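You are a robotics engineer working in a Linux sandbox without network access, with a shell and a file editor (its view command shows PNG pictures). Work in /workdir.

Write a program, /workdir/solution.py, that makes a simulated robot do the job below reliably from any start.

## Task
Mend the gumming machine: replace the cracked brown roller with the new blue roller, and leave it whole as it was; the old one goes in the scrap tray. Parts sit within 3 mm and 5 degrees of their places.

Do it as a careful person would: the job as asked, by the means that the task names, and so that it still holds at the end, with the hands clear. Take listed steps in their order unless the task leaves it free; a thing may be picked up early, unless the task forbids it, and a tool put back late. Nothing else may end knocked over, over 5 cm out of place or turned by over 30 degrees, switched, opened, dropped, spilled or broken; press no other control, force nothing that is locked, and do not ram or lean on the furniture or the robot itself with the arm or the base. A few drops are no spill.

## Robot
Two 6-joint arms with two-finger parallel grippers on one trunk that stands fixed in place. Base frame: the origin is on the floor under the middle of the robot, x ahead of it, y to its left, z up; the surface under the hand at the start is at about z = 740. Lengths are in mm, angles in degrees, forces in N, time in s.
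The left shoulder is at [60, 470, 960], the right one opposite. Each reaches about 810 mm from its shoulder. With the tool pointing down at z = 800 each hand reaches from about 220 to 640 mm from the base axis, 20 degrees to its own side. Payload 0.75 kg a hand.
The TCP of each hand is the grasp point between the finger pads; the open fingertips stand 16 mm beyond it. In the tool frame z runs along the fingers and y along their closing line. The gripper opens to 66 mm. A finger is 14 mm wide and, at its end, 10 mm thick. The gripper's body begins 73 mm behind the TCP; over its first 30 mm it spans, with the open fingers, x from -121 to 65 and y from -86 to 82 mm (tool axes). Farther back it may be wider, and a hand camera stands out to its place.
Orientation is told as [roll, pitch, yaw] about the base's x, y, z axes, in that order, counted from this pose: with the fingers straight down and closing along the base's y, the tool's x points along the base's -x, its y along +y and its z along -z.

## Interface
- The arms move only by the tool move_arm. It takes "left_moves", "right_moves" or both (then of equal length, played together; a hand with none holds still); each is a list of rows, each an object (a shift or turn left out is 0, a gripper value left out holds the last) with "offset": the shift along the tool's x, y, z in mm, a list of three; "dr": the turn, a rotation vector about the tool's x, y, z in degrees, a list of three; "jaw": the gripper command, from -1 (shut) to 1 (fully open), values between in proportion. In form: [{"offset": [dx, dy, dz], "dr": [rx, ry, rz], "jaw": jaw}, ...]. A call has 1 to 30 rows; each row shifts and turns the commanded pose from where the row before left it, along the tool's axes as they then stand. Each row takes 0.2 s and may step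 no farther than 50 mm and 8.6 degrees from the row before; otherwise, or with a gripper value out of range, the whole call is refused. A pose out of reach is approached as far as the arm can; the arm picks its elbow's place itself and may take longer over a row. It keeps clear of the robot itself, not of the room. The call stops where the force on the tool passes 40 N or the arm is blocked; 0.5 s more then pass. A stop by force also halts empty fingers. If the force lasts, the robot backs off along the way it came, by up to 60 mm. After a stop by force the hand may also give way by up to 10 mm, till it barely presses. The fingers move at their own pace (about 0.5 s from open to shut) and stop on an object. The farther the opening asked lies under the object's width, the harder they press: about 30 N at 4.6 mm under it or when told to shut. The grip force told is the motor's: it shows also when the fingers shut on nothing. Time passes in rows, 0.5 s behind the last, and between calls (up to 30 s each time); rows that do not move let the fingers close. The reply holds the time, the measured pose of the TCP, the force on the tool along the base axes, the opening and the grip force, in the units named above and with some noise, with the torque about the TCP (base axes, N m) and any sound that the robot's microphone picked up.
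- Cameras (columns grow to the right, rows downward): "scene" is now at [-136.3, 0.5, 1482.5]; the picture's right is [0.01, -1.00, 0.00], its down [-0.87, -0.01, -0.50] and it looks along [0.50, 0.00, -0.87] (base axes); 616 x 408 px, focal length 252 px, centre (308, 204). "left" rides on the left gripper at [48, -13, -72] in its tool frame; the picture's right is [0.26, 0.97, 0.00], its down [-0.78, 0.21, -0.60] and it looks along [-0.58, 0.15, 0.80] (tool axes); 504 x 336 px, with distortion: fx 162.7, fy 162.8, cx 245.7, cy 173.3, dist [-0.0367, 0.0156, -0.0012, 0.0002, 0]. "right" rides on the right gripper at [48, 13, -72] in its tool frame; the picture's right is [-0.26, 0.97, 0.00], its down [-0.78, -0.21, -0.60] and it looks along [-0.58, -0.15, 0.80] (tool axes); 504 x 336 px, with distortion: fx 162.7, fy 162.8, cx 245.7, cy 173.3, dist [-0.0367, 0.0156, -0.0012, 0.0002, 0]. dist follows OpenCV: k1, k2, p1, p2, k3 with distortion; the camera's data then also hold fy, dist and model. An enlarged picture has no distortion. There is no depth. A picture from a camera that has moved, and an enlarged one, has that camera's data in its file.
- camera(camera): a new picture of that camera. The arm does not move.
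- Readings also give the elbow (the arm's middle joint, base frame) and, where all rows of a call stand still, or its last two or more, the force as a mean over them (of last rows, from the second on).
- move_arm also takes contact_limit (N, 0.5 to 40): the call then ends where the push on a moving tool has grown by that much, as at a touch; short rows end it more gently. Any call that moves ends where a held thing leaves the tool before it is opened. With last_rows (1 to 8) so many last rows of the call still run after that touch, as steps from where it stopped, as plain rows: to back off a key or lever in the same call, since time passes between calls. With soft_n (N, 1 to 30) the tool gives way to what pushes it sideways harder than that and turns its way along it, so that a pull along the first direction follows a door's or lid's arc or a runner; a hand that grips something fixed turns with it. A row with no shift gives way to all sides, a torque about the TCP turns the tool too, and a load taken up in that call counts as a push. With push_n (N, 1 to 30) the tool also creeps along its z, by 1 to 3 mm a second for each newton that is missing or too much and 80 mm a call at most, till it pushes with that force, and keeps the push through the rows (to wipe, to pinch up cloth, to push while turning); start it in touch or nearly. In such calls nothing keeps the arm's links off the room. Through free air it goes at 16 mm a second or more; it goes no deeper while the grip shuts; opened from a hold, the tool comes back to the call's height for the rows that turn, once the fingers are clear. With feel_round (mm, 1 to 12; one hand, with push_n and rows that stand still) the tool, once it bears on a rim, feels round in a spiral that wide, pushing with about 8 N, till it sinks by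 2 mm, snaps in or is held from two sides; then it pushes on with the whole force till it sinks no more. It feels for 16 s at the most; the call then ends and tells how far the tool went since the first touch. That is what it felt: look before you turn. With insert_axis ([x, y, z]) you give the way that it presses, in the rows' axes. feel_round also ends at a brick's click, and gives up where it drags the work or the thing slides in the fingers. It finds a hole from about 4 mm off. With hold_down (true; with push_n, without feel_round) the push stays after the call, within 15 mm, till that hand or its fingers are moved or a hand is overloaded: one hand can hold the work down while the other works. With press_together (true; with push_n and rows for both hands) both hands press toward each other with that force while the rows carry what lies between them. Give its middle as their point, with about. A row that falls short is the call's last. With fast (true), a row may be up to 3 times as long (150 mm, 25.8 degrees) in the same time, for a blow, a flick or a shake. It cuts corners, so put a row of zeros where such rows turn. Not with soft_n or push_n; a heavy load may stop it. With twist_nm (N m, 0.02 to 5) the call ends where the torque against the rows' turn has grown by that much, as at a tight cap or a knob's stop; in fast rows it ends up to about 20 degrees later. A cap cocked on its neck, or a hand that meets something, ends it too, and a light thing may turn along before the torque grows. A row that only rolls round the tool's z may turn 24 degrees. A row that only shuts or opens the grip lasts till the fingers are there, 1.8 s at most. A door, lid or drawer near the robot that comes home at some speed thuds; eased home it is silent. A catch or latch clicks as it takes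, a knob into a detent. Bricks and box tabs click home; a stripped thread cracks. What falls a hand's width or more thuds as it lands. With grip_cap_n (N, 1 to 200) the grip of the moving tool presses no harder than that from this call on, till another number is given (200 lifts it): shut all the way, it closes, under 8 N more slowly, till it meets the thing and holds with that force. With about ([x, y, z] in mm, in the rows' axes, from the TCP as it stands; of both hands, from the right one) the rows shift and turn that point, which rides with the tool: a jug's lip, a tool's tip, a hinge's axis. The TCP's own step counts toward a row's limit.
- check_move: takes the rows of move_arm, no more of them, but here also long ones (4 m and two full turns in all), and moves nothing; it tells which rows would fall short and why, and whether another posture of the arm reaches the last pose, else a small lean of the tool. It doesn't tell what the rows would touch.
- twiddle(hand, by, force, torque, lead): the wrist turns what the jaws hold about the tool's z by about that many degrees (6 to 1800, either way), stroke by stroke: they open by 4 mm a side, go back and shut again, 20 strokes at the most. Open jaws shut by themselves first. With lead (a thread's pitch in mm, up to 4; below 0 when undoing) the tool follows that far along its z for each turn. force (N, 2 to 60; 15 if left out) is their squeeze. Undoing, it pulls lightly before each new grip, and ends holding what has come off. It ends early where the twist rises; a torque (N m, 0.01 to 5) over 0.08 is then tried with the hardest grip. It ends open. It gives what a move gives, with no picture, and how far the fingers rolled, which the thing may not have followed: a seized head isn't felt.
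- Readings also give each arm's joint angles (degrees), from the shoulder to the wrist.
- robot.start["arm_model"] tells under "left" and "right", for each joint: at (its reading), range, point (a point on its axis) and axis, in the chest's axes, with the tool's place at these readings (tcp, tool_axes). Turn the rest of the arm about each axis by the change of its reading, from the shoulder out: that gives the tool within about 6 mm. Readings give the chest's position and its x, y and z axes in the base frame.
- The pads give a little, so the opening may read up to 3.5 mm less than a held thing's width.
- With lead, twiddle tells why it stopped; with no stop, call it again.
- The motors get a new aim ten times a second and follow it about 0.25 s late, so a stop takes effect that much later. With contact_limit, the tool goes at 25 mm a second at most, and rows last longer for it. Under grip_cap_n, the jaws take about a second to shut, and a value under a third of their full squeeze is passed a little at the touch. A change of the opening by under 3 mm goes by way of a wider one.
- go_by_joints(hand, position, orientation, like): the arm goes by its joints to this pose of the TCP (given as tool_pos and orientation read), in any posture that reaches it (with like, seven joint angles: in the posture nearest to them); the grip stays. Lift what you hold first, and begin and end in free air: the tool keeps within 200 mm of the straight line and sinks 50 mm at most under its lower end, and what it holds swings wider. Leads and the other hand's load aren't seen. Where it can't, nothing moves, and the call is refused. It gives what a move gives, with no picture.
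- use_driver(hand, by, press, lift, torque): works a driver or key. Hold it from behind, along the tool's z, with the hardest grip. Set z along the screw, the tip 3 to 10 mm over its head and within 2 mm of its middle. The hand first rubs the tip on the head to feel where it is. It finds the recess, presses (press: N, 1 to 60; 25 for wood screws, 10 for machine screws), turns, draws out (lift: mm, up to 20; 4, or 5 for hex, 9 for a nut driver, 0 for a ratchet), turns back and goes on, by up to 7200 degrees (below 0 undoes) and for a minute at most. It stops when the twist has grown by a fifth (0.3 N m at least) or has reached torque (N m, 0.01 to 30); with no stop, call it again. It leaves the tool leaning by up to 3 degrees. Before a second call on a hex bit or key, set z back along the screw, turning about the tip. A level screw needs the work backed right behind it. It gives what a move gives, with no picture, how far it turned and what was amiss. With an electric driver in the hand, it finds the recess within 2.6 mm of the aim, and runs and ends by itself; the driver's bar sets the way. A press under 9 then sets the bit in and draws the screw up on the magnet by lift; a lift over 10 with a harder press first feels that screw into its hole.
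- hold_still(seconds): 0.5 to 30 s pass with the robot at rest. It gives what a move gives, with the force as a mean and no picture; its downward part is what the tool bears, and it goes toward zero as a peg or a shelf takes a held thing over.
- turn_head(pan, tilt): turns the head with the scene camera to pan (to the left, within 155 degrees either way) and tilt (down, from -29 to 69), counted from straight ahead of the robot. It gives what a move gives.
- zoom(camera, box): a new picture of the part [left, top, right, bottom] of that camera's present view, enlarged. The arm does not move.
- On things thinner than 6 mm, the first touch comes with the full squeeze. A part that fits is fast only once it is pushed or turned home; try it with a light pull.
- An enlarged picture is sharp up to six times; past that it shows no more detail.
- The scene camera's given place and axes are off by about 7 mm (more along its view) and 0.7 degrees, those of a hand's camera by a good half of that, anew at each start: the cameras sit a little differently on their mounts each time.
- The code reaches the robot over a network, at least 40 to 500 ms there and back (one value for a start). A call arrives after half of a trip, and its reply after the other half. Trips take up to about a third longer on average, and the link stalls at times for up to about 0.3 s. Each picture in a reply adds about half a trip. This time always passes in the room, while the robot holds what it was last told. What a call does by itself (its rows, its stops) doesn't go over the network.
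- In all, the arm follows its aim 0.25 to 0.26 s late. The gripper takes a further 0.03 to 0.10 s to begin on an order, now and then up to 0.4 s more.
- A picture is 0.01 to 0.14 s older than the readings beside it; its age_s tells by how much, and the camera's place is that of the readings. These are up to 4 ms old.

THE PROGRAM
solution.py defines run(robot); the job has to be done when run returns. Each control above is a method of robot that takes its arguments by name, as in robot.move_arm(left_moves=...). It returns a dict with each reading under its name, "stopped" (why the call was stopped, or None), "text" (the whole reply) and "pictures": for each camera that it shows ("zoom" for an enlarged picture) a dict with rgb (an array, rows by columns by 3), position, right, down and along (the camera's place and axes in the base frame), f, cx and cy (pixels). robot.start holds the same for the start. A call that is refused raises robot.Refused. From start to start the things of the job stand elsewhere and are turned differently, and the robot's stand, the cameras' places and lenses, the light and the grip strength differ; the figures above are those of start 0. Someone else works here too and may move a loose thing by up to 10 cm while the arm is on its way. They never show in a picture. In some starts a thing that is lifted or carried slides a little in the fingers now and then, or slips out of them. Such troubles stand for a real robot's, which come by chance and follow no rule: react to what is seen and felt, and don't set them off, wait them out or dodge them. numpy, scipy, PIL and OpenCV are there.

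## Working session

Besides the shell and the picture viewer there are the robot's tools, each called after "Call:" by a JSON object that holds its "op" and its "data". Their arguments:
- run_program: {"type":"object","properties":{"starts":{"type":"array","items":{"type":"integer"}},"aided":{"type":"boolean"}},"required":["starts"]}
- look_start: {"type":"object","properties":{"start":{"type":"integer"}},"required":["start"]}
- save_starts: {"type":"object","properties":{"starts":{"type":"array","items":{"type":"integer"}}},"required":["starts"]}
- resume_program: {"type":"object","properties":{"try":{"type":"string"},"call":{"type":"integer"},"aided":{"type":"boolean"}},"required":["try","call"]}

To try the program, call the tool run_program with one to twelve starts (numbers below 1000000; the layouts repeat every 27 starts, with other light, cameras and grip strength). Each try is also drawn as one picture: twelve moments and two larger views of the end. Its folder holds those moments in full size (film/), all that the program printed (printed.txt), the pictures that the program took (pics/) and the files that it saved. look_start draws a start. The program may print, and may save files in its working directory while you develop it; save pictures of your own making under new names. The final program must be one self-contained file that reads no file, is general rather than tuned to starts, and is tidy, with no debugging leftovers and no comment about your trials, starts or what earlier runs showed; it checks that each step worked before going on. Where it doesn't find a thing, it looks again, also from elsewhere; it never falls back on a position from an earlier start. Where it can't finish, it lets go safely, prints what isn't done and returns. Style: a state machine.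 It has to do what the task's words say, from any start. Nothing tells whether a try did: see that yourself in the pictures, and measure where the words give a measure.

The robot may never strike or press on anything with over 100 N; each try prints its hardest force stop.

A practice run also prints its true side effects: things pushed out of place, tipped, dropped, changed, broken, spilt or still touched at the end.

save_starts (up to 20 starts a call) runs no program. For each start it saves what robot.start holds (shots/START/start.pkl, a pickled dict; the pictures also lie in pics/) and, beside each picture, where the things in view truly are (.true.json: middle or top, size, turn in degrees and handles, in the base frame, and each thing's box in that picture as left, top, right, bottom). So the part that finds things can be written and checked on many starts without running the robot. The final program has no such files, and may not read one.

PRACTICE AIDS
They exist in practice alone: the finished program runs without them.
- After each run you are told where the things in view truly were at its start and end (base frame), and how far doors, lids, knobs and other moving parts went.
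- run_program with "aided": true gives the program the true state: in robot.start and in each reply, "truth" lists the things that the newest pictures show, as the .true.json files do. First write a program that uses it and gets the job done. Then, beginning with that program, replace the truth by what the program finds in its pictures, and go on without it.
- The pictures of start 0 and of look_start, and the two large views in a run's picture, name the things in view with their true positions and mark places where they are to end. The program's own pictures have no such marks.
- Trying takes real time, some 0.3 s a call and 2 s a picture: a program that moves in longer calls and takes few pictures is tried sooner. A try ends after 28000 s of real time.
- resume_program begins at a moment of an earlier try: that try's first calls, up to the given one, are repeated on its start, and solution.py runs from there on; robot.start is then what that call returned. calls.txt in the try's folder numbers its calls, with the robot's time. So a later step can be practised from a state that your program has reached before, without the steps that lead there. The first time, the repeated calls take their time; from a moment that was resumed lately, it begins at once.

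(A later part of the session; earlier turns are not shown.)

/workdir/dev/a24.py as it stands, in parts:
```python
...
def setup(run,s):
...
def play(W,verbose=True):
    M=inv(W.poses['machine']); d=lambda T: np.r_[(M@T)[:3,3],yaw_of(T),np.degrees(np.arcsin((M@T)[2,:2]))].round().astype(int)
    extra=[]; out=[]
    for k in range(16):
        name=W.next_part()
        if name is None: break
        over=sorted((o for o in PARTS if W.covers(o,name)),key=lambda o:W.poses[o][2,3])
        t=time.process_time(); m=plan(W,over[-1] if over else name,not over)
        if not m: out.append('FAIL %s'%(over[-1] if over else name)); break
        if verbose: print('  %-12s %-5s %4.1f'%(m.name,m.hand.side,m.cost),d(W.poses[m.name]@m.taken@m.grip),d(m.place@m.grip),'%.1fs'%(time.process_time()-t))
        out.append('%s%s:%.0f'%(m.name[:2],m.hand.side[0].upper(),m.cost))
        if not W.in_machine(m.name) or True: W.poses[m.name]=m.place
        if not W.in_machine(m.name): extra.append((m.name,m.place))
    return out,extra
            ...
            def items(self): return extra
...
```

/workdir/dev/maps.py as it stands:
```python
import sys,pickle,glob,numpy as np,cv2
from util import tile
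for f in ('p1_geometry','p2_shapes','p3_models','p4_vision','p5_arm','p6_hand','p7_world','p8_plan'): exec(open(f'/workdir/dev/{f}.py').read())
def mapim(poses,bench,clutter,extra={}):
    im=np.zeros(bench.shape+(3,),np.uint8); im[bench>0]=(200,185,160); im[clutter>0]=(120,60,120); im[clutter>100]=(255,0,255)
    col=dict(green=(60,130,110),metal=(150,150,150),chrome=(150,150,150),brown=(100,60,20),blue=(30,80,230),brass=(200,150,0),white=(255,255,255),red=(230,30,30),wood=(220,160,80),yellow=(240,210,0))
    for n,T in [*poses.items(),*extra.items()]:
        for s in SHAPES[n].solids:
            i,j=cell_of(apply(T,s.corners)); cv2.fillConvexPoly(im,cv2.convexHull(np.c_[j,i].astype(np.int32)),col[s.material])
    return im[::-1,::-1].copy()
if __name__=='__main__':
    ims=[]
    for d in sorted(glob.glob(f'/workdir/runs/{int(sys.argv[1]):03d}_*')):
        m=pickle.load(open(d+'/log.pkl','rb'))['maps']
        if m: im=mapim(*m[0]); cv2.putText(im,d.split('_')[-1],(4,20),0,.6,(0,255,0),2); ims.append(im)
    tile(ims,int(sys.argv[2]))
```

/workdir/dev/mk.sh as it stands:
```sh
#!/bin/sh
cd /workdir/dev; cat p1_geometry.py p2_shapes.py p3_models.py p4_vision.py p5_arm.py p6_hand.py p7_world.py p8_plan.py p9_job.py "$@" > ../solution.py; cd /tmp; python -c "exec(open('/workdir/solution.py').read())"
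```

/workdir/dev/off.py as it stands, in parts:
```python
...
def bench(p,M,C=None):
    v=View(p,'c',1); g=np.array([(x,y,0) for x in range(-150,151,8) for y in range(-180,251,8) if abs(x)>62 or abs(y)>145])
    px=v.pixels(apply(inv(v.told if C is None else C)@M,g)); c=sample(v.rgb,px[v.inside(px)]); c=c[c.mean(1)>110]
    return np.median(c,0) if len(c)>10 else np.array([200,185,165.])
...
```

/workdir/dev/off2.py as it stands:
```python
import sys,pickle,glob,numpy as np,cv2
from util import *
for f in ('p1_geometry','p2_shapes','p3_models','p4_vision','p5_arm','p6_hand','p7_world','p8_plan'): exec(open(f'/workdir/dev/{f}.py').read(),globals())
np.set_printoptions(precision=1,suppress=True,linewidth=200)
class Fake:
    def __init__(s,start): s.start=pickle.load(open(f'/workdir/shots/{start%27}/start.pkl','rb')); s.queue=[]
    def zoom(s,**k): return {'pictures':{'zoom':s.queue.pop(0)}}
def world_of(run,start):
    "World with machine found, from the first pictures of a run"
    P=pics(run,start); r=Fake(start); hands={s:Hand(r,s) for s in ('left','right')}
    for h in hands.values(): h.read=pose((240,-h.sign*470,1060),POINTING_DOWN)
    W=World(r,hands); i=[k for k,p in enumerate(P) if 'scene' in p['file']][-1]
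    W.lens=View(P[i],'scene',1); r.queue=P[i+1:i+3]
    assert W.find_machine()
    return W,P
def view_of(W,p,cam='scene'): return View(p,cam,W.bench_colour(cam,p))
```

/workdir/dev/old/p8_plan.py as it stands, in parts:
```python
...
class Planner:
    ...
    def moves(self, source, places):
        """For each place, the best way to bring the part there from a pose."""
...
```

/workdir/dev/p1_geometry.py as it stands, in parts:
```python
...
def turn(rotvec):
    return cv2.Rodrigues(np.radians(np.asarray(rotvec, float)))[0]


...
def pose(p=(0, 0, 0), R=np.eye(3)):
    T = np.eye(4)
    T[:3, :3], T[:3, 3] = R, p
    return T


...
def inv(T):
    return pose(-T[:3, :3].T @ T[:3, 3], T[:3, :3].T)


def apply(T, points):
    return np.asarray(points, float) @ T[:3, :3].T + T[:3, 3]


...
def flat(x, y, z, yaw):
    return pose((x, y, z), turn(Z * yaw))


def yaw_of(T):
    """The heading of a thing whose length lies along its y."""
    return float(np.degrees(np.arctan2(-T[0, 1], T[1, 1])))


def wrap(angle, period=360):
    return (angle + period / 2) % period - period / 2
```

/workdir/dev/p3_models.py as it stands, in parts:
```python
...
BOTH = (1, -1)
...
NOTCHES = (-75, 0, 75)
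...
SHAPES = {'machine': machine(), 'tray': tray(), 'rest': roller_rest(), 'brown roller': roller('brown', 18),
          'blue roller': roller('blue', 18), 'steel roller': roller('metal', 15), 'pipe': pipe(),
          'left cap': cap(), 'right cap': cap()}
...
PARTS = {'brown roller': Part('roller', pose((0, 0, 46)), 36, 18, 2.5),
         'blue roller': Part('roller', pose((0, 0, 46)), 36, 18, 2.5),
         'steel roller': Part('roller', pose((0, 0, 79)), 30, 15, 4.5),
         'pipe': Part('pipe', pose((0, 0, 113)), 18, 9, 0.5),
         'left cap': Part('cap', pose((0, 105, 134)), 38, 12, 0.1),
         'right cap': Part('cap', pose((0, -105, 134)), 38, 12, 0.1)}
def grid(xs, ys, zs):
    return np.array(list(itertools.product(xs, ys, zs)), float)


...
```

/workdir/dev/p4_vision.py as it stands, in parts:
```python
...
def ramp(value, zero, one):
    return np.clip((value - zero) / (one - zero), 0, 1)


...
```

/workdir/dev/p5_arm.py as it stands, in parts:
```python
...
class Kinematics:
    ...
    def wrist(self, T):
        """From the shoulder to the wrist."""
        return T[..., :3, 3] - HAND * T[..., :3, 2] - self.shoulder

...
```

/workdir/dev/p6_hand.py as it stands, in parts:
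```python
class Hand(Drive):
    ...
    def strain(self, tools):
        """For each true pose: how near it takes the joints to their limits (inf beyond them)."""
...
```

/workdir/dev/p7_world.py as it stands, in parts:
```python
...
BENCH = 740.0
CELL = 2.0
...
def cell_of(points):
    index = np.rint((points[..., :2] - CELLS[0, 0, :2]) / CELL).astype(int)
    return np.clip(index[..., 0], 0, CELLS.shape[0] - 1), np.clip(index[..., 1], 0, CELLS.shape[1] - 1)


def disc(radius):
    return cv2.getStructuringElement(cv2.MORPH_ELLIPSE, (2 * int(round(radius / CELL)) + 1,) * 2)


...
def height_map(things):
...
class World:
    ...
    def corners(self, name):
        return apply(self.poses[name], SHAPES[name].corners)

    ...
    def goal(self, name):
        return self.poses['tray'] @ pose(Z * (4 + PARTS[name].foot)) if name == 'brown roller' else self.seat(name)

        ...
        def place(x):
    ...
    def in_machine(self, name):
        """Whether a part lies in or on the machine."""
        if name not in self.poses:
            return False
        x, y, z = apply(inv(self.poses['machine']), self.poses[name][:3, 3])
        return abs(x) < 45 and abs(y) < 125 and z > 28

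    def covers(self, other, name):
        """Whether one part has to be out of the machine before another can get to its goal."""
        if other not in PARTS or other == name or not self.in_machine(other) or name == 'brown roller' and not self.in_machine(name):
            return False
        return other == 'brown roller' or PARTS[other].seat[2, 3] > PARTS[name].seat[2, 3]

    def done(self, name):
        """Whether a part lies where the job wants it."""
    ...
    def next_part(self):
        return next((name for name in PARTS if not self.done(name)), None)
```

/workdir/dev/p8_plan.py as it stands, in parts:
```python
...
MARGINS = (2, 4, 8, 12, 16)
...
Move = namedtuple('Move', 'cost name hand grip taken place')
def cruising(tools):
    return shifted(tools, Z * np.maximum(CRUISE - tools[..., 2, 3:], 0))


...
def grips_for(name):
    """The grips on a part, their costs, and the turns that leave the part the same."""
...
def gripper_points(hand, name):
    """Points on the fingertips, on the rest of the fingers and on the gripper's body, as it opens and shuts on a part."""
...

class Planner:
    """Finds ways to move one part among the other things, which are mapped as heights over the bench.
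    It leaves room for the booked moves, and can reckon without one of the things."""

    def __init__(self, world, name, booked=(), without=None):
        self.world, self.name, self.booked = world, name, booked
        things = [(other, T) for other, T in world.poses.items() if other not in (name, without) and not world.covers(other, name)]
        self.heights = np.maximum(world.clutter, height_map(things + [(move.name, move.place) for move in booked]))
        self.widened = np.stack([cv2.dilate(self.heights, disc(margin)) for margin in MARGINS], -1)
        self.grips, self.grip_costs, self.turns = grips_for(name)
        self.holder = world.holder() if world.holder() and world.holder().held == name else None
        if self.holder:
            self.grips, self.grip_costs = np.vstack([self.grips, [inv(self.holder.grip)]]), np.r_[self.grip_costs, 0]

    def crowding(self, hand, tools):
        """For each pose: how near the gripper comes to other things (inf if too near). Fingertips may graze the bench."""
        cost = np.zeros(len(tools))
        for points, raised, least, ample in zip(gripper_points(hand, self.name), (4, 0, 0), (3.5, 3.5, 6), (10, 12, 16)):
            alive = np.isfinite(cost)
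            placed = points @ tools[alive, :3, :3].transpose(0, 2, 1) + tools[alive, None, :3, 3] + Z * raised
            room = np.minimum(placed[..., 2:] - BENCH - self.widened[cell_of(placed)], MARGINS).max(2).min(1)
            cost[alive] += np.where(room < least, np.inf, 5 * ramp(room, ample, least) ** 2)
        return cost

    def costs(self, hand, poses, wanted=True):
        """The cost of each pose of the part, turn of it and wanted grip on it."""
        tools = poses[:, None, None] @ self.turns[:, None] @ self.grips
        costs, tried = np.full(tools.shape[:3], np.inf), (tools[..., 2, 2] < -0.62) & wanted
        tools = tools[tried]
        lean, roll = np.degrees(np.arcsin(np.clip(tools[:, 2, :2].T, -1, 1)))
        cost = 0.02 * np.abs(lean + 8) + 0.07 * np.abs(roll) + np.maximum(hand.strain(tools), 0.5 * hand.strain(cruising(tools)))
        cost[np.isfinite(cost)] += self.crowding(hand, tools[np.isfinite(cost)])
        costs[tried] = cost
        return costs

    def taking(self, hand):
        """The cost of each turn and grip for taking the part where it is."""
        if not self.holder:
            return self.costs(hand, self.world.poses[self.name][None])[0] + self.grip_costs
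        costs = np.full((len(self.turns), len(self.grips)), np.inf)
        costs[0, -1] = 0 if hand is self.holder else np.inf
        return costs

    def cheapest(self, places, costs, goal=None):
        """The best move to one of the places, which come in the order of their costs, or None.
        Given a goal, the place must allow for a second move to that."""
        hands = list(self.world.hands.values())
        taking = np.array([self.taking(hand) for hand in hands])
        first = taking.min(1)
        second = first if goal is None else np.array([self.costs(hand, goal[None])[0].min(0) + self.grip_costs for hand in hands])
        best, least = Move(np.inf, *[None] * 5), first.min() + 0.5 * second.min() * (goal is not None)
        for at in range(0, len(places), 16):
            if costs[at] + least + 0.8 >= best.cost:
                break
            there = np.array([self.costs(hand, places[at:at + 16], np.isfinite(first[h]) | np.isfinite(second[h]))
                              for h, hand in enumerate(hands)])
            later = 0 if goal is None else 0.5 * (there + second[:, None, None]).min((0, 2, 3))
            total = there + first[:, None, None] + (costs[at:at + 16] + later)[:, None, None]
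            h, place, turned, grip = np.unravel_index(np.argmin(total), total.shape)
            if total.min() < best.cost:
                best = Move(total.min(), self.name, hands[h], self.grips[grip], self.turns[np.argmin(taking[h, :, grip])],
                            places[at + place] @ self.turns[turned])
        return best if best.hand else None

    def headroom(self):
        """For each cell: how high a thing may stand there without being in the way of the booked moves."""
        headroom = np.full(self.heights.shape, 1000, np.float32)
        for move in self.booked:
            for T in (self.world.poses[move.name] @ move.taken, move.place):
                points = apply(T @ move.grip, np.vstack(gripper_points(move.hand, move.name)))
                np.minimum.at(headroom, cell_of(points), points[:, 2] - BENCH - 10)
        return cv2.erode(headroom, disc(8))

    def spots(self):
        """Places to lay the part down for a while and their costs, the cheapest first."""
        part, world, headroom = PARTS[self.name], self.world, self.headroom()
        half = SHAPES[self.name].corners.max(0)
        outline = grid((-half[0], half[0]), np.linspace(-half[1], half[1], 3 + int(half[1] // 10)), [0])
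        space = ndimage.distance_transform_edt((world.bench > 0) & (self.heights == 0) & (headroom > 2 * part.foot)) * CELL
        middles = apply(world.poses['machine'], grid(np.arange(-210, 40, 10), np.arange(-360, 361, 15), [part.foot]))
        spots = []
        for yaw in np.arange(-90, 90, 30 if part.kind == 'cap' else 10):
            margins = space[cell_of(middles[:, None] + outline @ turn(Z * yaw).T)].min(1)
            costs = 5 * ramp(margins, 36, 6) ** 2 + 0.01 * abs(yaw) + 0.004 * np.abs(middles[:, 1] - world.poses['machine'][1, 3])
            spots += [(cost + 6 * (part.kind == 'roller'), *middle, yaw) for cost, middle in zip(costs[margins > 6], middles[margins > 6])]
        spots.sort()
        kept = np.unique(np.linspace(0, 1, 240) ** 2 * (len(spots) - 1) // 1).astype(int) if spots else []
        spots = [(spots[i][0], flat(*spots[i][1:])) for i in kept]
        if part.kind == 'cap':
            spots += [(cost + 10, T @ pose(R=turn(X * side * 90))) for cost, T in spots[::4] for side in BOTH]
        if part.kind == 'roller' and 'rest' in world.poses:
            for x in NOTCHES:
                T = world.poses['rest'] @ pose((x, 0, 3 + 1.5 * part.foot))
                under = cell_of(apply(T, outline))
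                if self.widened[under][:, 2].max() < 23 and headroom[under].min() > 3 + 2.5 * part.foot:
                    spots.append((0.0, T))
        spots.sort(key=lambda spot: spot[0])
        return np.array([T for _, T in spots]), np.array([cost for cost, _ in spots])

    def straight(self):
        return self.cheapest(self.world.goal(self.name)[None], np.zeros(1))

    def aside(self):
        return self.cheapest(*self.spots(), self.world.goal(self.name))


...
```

View /workdir/pics/sheet.png

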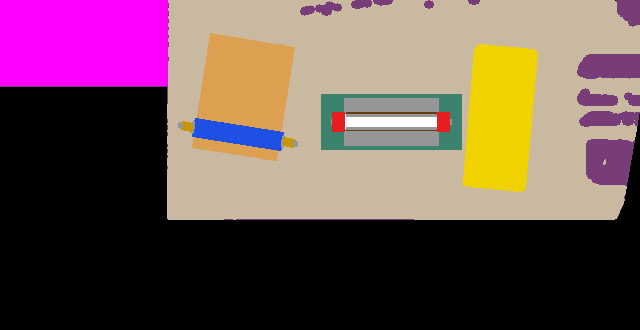

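```bash
cd /workdir/dev; python - <<'E'
__name__='x'
exec(open('a24.py').read())
W=setup(15,0); M=inv(W.poses['machine']); d=lambda T: np.r_[(M@T)[:3,3],yaw_of(T),np.degrees(np.arcsin((M@T)[2,:2]))].round().astype(int)
booked=[]
for n,g in (('brown roller',1),('blue roller',1),('steel roller',0),('pipe',0),('left cap',0),('right cap',0)):
    t=time.time(); p=Planner(W,n,booked); m=g and p.straight() or p.aside()
    print(n, m and (m.hand.side,round(m.cost,1),d(m.place@m.grip)),round(time.time()-t,1))
    if m: booked.append(m)
p=Planner(W,'blue roller'); sp,c=p.spots()
for T,cc in zip(sp,c):
    a=[p.costs(h,T[None],np.isfinite(p.taking(h).min(0))|np.isfinite(p.costs(h,W.goal('blue roller')[None])[0].min(0))).min() for h in W.hands.values()]
    if np.isfinite(a).all(): print(d(T),round(cc,1),np.array(a))
E
```

```text
brown roller ('right', np.float64(3.1), array([  10, -218,   28,   -5,   -8,    0])) 0.2
blue roller ('left', np.float64(10.1), array([-130,  165,   25,  -90,  -23,    0])) 4.5
steel roller ('right', np.float64(13.2), array([-100,    2,   21,   80,   -8,    0])) 0.9
pipe ('right', np.float64(6.2), array([   0, -330,   19,    0,   -8,    0])) 0.4
left cap ('right', np.float64(6.0), array([-150, -347,   29,   90,  -37,    0])) 0.3
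right cap ('right', np.float64(3.9), array([-162,  -59,   29,  150,   -8,    0])) 0.3
[-120   15   18    0    0    0] 6.1 [6.6 0. ]
[-130   15   18    0    0    0] 6.1 [5.5 0. ]
[-140   15   18    0    0    0] 6.1 [2.7 1.1]
[-110   30   18    0    0    0] 6.1 [9.4 0. ]
[-120   30   18    0    0    0] 6.1 [5.8 0. ]
[-130   30   18    0    0    0] 6.1 [4.5 0. ]
[-140   30   18    0    0    0] 6.1 [2.  1.1]
[-110   45   18    0    0    0] 6.2 [8.7 0. ]
[-120   45   18    0    0    0] 6.2 [5.5 0. ]
[-130   45   18    0    0    0] 6.2 [3.1 0. ]
[-140   45   18    0    0    0] 6.2 [1.8 1.1]
[-110   60   18    0    0    0] 6.2 [0.9 0. ]
[-120   60   18    0    0    0] 6.2 [1.1 0. ]
[-130   60   18    0    0    0] 6.2 [0.8 0. ]
[-140   60   18    0    0    0] 6.2 [1.8 1.1]
[-110   75   18    0    0    0] 6.3 [0.6 0.8]
[-120   75   18    0    0    0] 6.3 [0.7 0.8]
[-130   75   18    0    0    0] 6.3 [0.6 0. ]
[-140   75   18    0    0    0] 6.3 [1.6 1.1]
[-120   45   18  -10    0    0] 6.3 [8.9 0. ]
[-120   60   18  -10    0    0] 6.4 [8.5 0. ]
[-130   90   18    0    0    0] 6.4 [0.5 1.3]
[-140   90   18    0    0    0] 6.4 [1.5 1.1]
[-120   75   18  -10    0    0] 6.4 [0.8 0. ]
[-140  105   18    0    0    0] 6.4 [1.4 1.1]
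[-120   90   18    0    0    0] 6.4 [0.5 1.9]
[-130  105   18    0    0    0] 6.4 [0.4 1. ]
[-150   30   18    0    0    0] 6.5 [12.7  5.1]
[-130  120   18    0    0    0] 6.5 [0.3 1. ]
[-120   15   18   10    0    0] 6.5 [1.5 0. ]
[-150   45   18    0    0    0] 6.5 [8.8 5.1]
[-140  135   18    0    0    0] 6.5 [1.3 1.1]
[-120    0   18    0    0    0] 6.6 [7.7 0. ]
[-120   30   18   10    0    0] 6.6 [2.1 0. ]
[-100   60   18    0    0    0] 6.6 [0.8 0. ]
[-150   60   18    0    0    0] 6.6 [7.5 5.1]
[-130  150   18    0    0    0] 6.6 [0.2 0.5]
[-120   45   18   10    0    0] 6.6 [1.4 0. ]
[-100   75   18    0    0    0] 6.7 [0.8 0.8]
[-140  165   18    0    0    0] 6.7 [1.1 1.4]
[-130  165   18    0    0    0] 6.7 [0.1 0.5]
[-130   60   18  -10    0    0] 6.7 [5.2 0. ]
[-150   90   18    0    0    0] 6.7 [6.5 5.3]
[-140  180   18    0    0    0] 6.7 [1.1 1.5]
[-130  180   18    0    0    0] 6.7 [0.  0.5]
[-110   75   18  -10    0    0] 6.7 [0.9 0. ]
[-130   30   18   10    0    0] 6.8 [1.4 0. ]
[-140  195   18    0    0    0] 6.8 [1.1 1.7]
[-130    0   18    0    0    0] 6.8 [10.7  0. ]
[-120   90   18   10    0    0] 6.8 [0.5 4.6]
[-150  120   18    0    0    0] 6.8 [5.6 5.2]
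[-120  105   18   10    0    0] 6.9 [0.3 4.6]
[-130   60   18   10    0    0] 6.9 [0.9 0. ]
[-120    0   18   10    0    0] 6.9 [4.6 0. ]
[-110   90   18    0    0    0] 6.9 [0.6 1.8]
[-120  120   18   10    0    0] 6.9 [0.3 3.8]
[-130   75   18   10    0    0] 7.0 [0.6 0.7]
[-140  240   18    0    0    0] 7.0 [1.1 2.3]
[-120  135   18   10    0    0] 7.0 [0.2 1.2]
[-130   90   18   10    0    0] 7.0 [0.6 0.8]
[-140  255   18    0    0    0] 7.0 [0.3 3.9]
[-120  150   18   10    0    0] 7.1 [0.2 0.6]
[-150  180   18    0    0    0] 7.1 [5.2 6.3]
[-120   90   18  -10    0    0] 7.1 [0.7 0.8]
[-130  270   18    0    0    0] 7.1 [ 0. 11.]
[-120  120   18    0    0    0] 7.1 [0.4 4.6]
[-150  195   18    0    0    0] 7.1 [5.1 7.1]
[-130  135   18   10    0    0] 7.2 [0.2 0.8]
[-120  195   18   10    0    0] 7.2 [0.  0.8]
[-110   90   18  -10    0    0] 7.3 [0.8 0.8]
[-130  165   18   10    0    0] 7.3 [0.  0.5]
[-120  150   18    0    0    0] 7.4 [0.2 3.9]
[-130  240   18   10    0    0] 7.4 [0.  6.7]
[-130  195   18  -10    0    0] 7.4 [0.  0.6]
[-120  165   18    0    0    0] 7.4 [0.2 1.3]
[-130  225   18   10    0    0] 7.5 [0. 1.]
[-130  210   18   10    0    0] 7.5 [0.  0.8]
[-100   90   18    0    0    0] 7.5 [0.6 6.1]
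[-120  195   18    0    0    0] 7.6 [0.  0.7]
[-120  210   18    0    0    0] 7.6 [0.1 1. ]
[-130  180   18  -10    0    0] 7.6 [0.1 0.4]
[-120  255   18  -10    0    0] 7.7 [0. 7.]
[-120  255   18    0    0    0] 7.7 [0.  6.7]
[-120  225   18   10    0    0] 7.8 [0.  1.3]
[-100   90   18  -10    0    0] 7.9 [2.6 3.2]
[-120  240   18   10    0    0] 8.0 [0.  6.1]
[-90  75  18   0   0   0] 8.1 [3.7 4.9]
[-140   60   18  -10    0    0] 8.1 [1.5 0. ]
[-130  150   18  -10    0    0] 8.2 [0.3 0.2]
[-110   75   18   10    0    0] 8.2 [0.6 1.5]
[-130  105   18  -10    0    0] 8.2 [0.5 2.9]
[-120  225   18  -10    0    0] 8.3 [0.  5.4]
[-110  105   18   10    0    0] 8.3 [0.4 7.8]
[-140   15   18   10    0    0] 8.4 [9.  0.2]
[-140   30   18   10    0    0] 8.4 [7.3 0.2]
[-140   45   18   10    0    0] 8.5 [3.2 0.2]
[-110  165   18   10    0    0] 8.6 [0.2 0.7]
[-140   75   18  -10    0    0] 8.6 [0.6 0.2]
[-110  195   18   10    0    0] 8.7 [0.2 1.5]
[-140  105   18   10    0    0] 8.7 [1.  0.2]
[-110   75   18  -20    0    0] 8.8 [13.1  0. ]
[-110  105   18    0    0    0] 8.8 [0.5 7.8]
[-140  135   18  -10    0    0] 8.9 [0.3 0.2]
[-100   60   18  -10    0    0] 8.9 [13.1  0. ]
[-140  150   18   10    0    0] 8.9 [0.5 0.4]
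[-110  270   18  -10    0    0] 9.0 [3.5 9.4]
[-140  225   18   10    0    0] 9.0 [0.  2.8]
[-140  180   18  -10    0    0] 9.0 [0.  0.5]
[-120  195   18  -10    0    0] 9.1 [0.1 1. ]
[-140  195   18  -10    0    0] 9.1 [0.  0.7]
[-140  210   18   10    0    0] 9.2 [0.2 2.4]
[-110  225   18    0    0    0] 9.3 [0.2 7.1]
[-110  210   18    0    0    0] 9.4 [0.2 5.5]
[-110  255   18    0    0    0] 9.4 [0.5 6.9]
[-120  180   18  -10    0    0] 9.5 [0.2 1. ]
[-120  105   18  -10    0    0] 9.5 [0.6 2. ]
[-110  240   18  -10    0    0] 9.7 [0.2 7.1]
[-100   90   18  -20    0    0] 9.9 [5.7 0. ]
[-110  105   18  -10    0    0] 10.3 [0.7 2.7]
[-100    0   18   10    0    0] 10.5 [12.6  0. ]
[-170   30   18    0    0    0] 10.5 [10.8  5.5]
[-100   15   18   10    0    0] 10.5 [7.7 0. ]
[-170   45   18    0    0    0] 10.5 [10.5  5.5]
[-130   15   18   20    0    0] 10.6 [7.9 0. ]
[-90  75  18 -10   0   0] 10.7 [6.5 1.7]
[-150   60   18  -10    0    0] 10.7 [0.8 3.3]
[-130   60   18   20    0    0] 10.8 [1.1 0. ]
[-130   75   18  -20    0    0] 10.9 [6. 0.]
[-130  240   18   20    0    0] 10.9 [0. 7.]
[-100  165   18   10    0    0] 11.1 [0.2 1. ]
[-100  180   18   10    0    0] 11.2 [0.2 1.1]
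[-120  135   18  -10    0    0] 11.2 [0.4 4.6]
[-60 165  18 -90   0   0] 11.3 [0.6 4. ]
[-130  195   18   20    0    0] 11.3 [0.  0.9]
[-50 180  18 -90   0   0] 11.4 [0.5 6.7]
[-130  210   18   20    0    0] 11.4 [0.  1.3]
[-130  255   18  -20    0    0] 11.6 [0.  1.8]
[-110  195   18  -10    0    0] 11.8 [0.2 1.4]
```

```bash
cd /workdir/dev; python - <<'E'
s=open('p8_plan.py').read()
a=s.index("class Planner:")
s=s[:a]+'''class Planner:
    """Finds ways to move one part among the other things, which are mapped as heights over the bench.
    It leaves room for the moves booked for other parts, and can reckon without one of the things."""

    def __init__(self, world, name, booked, without=None):
        self.world, self.name, self.hands = world, name, list(world.hands.values())
        self.others, self.earlier = [move for other, move in booked.items() if move and other != name], booked.get(name)
        things = [(other, T) for other, T in world.poses.items() if other not in (name, without) and not world.covers(other, name)]
        self.heights = np.maximum(world.clutter, height_map(things + [(move.name, move.place) for move in self.others]))
        self.widened = np.stack([cv2.dilate(self.heights, disc(margin)) for margin in MARGINS], -1)
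        self.grips, grip_costs, self.turns = grips_for(name)
        holder = world.holder()
        if holder and holder.held == name:
            self.grips, grip_costs = np.vstack([self.grips, [inv(holder.grip)]]), np.r_[grip_costs, np.inf]
            self.taking = np.full((2, len(self.turns), len(self.grips)), np.inf)
            self.taking[self.hands.index(holder), 0, -1] = 0
        else:
            self.taking = np.array([self.costs(hand, world.poses[name][None])[0] for hand in self.hands]) + grip_costs
        self.finishing = np.array([self.costs(hand, world.goal(name)[None])[0].min(0) for hand in self.hands]) + grip_costs

    def crowding(self, hand, tools):
        """For each pose: how near the gripper comes to other things (inf if too near). Fingertips may graze the bench."""
        cost = np.zeros(len(tools))
        for points, raised, least, ample in zip(gripper_points(hand, self.name), (4, 0, 0), (3.5, 3.5, 6), (10, 12, 16)):
            alive = np.isfinite(cost)
            placed = points @ tools[alive, :3, :3].transpose(0, 2, 1) + tools[alive, None, :3, 3] + Z * raised
            room = np.minimum(placed[..., 2:] - BENCH - self.widened[cell_of(placed)], MARGINS).max(2).min(1)
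            cost[alive] += np.where(room < least, np.inf, 5 * ramp(room, ample, least) ** 2)
        return cost

    def costs(self, hand, poses, wanted=True):
        """The cost of each pose of the part, turn of it and wanted grip on it."""
        tools = poses[:, None, None] @ self.turns[:, None] @ self.grips
        tried = wanted & (tools[..., 2, 2] < -0.62) & (np.linalg.norm(hand.wrist(tools), axis=-1) < 620)
        costs, tools = np.full(tried.shape, np.inf), tools[tried]
        lean, roll = np.degrees(np.arcsin(np.clip(tools[:, 2, :2].T, -1, 1)))
        cost = 0.02 * np.abs(lean + 8) + 0.07 * np.abs(roll) + np.maximum(hand.strain(tools), 0.5 * hand.strain(cruising(tools)))
        cost[np.isfinite(cost)] += self.crowding(hand, tools[np.isfinite(cost)])
        costs[tried] = cost
        return costs

    def cheapest(self, places, onward):
        """The best move to one of the places, each given with its cost and the cheapest first, or None.
        With onward, the place must allow for a second move to the part's goal."""
        first, second = self.taking.min(1), self.finishing
        best, least = Move(np.inf, *[None] * 5), first.min() + (0.5 * second.min() if onward else 0)
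        for at in range(0, len(places), 16):
            costs, poses = map(np.array, zip(*places[at:at + 16]))
            if costs[0] + least + 0.8 >= best.cost:
                break
            there = np.array([self.costs(hand, poses, np.isfinite(first[h]) | np.isfinite(second[h])) for h, hand in enumerate(self.hands)])
            if onward:
                costs = costs + 0.5 * (there + second[:, None, None]).min((0, 2, 3))
            total = there + first[:, None, None] + costs[:, None, None]
            h, place, turned, grip = np.unravel_index(np.argmin(total), total.shape)
            if total.min() < best.cost:
                best = Move(total.min(), self.name, self.hands[h], self.grips[grip], self.turns[np.argmin(self.taking[h, :, grip])],
                            poses[place] @ self.turns[turned])
        return best if best.hand else None

    def headroom(self):
        """For each cell: how high a thing may stand there without being in the way of the booked moves."""
        headroom = np.full(self.heights.shape, 1000, np.float32)
        for move in self.others:
            for T in (self.world.poses[move.name] @ move.taken, move.place):
                points = apply(T @ move.grip, np.vstack(gripper_points(move.hand, move.name)))
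                np.minimum.at(headroom, cell_of(points), points[:, 2] - BENCH - 10)
        return cv2.erode(headroom, disc(8))

    def spots(self):
        """Places to lay the part down for a while, each with its cost, the cheapest first."""
        part, world, headroom = PARTS[self.name], self.world, self.headroom()
        half = SHAPES[self.name].corners.max(0)
        outline = grid((-half[0], half[0]), np.linspace(-half[1], half[1], 3 + int(half[1] // 10)), [0])
        space = CELL * np.minimum(ndimage.distance_transform_edt((self.heights == 0) & (headroom > 2 * part.foot)),
                                  ndimage.distance_transform_edt(world.bench) * 0.6)
        middles = apply(world.poses['machine'], grid(np.arange(-210, 40, 10), np.arange(-360, 361, 15), [part.foot]))
        for costs in (self.taking, self.finishing):
            reaches = [np.linalg.norm(middles - hand.shoulder, axis=1) for hand, cost in zip(self.hands, costs) if np.isfinite(cost).any()]
            middles = middles[np.min(reaches + [np.full(len(middles), np.inf)], 0) < 740]
        spots = []
        for yaw in np.arange(-90, 90, 30 if part.kind == 'cap' else 10):
            margins = space[cell_of(middles[:, None] + outline @ turn(Z * yaw).T)].min(1)
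            costs = 5 * ramp(margins, 28, 6) ** 2 + 0.01 * abs(yaw) + 0.004 * np.abs(middles[:, 1] - world.poses['machine'][1, 3])
            spots += [(cost + 6 * (part.kind == 'roller'), *middle, yaw) for cost, middle in zip(costs[margins > 6], middles[margins > 6])]
        spots.sort()
        kept = set((np.linspace(0, 1, 240) ** 2 * len(spots)).astype(int))
        booked = (*self.earlier.place[:2, 3], yaw_of(self.earlier.place)) if self.earlier else (0, 0, 0)
        spots = [(cost, flat(x, y, z, yaw)) for i, (cost, x, y, z, yaw) in enumerate(spots)
                 if i in kept or np.hypot(x - booked[0], y - booked[1]) < 20 and abs(wrap(yaw - booked[2], 180)) < 1]
        if part.kind == 'cap':
            spots += [(cost + 10, T @ pose(R=turn(X * side * 90))) for cost, T in spots[::4] for side in BOTH]
        if part.kind == 'roller' and 'rest' in world.poses:
            for x in NOTCHES:
                T = world.poses['rest'] @ pose((x, 0, 3 + 1.5 * part.foot))
                under = cell_of(apply(T, outline))
                if self.widened[under][:, 2].max() < 23 and headroom[under].min() > 3 + 2.5 * part.foot:
                    spots.append((0.0, T))
        return sorted(spots, key=lambda spot: spot[0])

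    def straight(self):
        return self.cheapest([(0.0, self.world.goal(self.name))], False)

    def aside(self):
        return self.cheapest(self.spots(), True)


def plan(world, name, to_goal, booked):
    """The next move to get a part to its goal, or else out of the way, or None. The room is shared out among the moves
    to come, which are kept in `booked`; the big parts have first choice. A neighbour that leaves no room is moved first."""
    def attempt(part, to_goal, booked, without=None):
        planner = Planner(world, part, booked, without)
        return to_goal and planner.straight() or planner.aside()

    move, task = to_goal and Planner(world, name, {}).straight(), world.next_part()
    if not move:
        for _ in range(1 if booked else 2):
            for part in PARTS:
                aside = part == name or world.covers(part, task)
                booked[part] = attempt(part, not aside, booked) if aside or not world.done(part) else None
        move = booked[name] or attempt(name, False, {})
    for other in PARTS:
        if not move and not world.holder() and other != name and not world.in_machine(other) and not world.done(other):
            wanted = attempt(name, to_goal, {}, other)
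            move = wanted and attempt(other, False, {name: wanted})
    if move:
        booked.pop(move.name, None)
    return move
'''
open('p8_plan.py','w').write(s)
s=open('a24.py').read()
s=s.replace("extra=[]; out=[]","extra=[]; out=[]; booked={}").replace("not over)","not over,booked)")
open('a24.py','w').write(s)
E
python a24.py v 15:0 15:1 15:4 & python a24.py q 15:3 15:5 15:6 15:7 15:8 15:9 15:10 > /tmp/o2; wait; cat /tmp/o2
```

```text
  right cap    right  3.1 [   0 -103  151   90   -8    0] [-130 -358   29   90   -8    0] 9.2s
  left cap     right  6.1 [  0 102 151  90 -44   0] [-140 -303   29   90  -44    0] 4.9s
  pipe         right  9.2 [  0  -4 122 -90   8   0] [  14 -331   18  -10    8    0] 10.6s
  steel roller right 11.0 [ -1   2  85  90  -8 -12] [-110    2   21   80   -8    0] 6.1s
  brown roller right  3.1 [ 0  2 52 90 -8  0] [  10 -218   28   -5   -8    0] 0.2s
  blue roller  left  11.7 [-26 306  37 -99 -16   0] [-130  179   24 -100  -16    0] 3.8s
  blue roller  right  3.4 [-128  191   25   80  -23    0] [  0  12  53  90 -23   0] 0.2s
  steel roller right  3.1 [-110    2   21   80   -8    0] [ 0  2 85 90 -8  0] 0.2s
  pipe         right  2.9 [  14 -331   18  -10    8    0] [  0  -4 122 -90   8   0] 0.2s
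  left cap     right  2.7 [-140 -303   29   90  -44    0] [  0 102 151  90 -44   0] 0.1s
  right cap    right  0.5 [-130 -358   29   90   -8    0] [   0 -103  151   90   -8    0] 0.1s
0 riR:3 leR:6 piR:9 stR:11 brR:3 blL:12 blR:3 stR:3 piR:3 leR:3 riR:0 36s
  right cap    right  2.5 [   0 -104  151   90  -16    0] [-99 -45  29  30 -16   0] 3.1s
  left cap     left   2.6 [  0 105 152 -90 -23   0] [-140 -135   30  -90  -23    0] 1.7s
  pipe         left   6.8 [  0  -1 124 -90 -16   0] [-140  299   20  -90  -16    0] 1.3s
  steel roller left   3.3 [  0  -2  85 -90  -8   0] [ 16 310  31  84  -8   0] 1.2s
  brown roller right  6.6 [ -3  13  52  90 -15 -24] [  22 -259   28  -12  -16    0] 0.2s
  blue roller  left   9.1 [-81 151  25 -96  -7   0] [  0  10  52 -90  -8   0] 0.2s
  steel roller left   2.0 [ 16 309  32  84 -16   0] [  0  -1  85 -90 -16   0] 0.2s
  pipe         left   3.3 [-140  299   20  -90  -16    0] [  0  -1 124 -90 -16   0] 0.1s
  left cap     left   1.1 [-140 -135   30  -90  -23    0] [  0 105 152 -90 -23   0] 0.1s
  right cap    right  1.1 [-99 -45  29  30 -16   0] [   0 -104  151   90  -16    0] 0.1s
1 riR:3 leL:3 piL:7 stL:3 brR:7 blL:9 stL:2 piL:3 leL:1 riR:1 8s
  right cap    right  3.6 [   0 -104  151   90  -16    0] [ -50 -179   29  120  -16    0] 4.3s
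  left cap     left   3.3 [  0 103 151 -90  -8   0] [-142  165   29  180   -8    0] 1.3s
  pipe         right  6.4 [  0 -10 123  90  -8   0] [-160  -55   19   90   -8    0] 1.2s
  steel roller right 13.8 [ -1   2  85  90  -8 -12] [-130 -227   21 -100   -8    0] 1.2s
  brown roller right  2.7 [  0  13  52  90 -16   0] [ 113 -269   28    1  -16    0] 0.1s
  blue roller  left   7.8 [ -99   86   23 -102   16    0] [-21 293  35 -75  16   0] 1.0s
  blue roller  left   5.1 [-32 333  32 105 -23   0] [  0 -12  48 -90 -22  12] 0.1s
  steel roller right  4.0 [-129 -221   20   80    8    0] [  0  -4  84 -90   8   0] 0.1s
  pipe         right  2.7 [-160  -55   19   90   -8    0] [  0 -10 123  90  -8   0] 0.1s
  left cap     left   1.1 [-142  165   29  180   -8    0] [  0 103 151 -90  -8   0] 0.1s
  right cap    right  0.8 [ -50 -179   29  120  -16    0] [   0 -104  151   90  -16    0] 0.1s
4 riR:4 leL:3 piR:6 stR:14 brR:3 blL:8 blL:5 stR:4 piR:3 leL:1 riR:1 10s
3 riR:3 leR:3 piR:2 FAIL steel roller 16s
5 riR:3 leL:3 piR:7 stR:10 brR:2 blL:7 stR:2 piR:3 leL:1 riR:1 8s
6 riR:2 leL:3 piR:8 blR:15 stL:17 brR:4 blL:5 stL:4 piL:3 leL:1 riR:1 10s
7 riR:4 leL:3 piR:8 stR:13 brR:2 blR:7 stR:2 piR:3 leL:1 riR:1 8s
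8 riR:4 leL:2 piL:7 stL:4 brR:6 blL:5 stL:3 piL:2 leL:1 riR:1 7s
9 riR:3 leL:2 piR:6 stR:10 brR:2 blL:11 stR:3 piR:3 leL:1 riR:1 8s
10 riR:3 leL:1 piR:7 stR:14 brR:4 blL:7 stR:4 piR:4 leL:1 riR:1 8s
```

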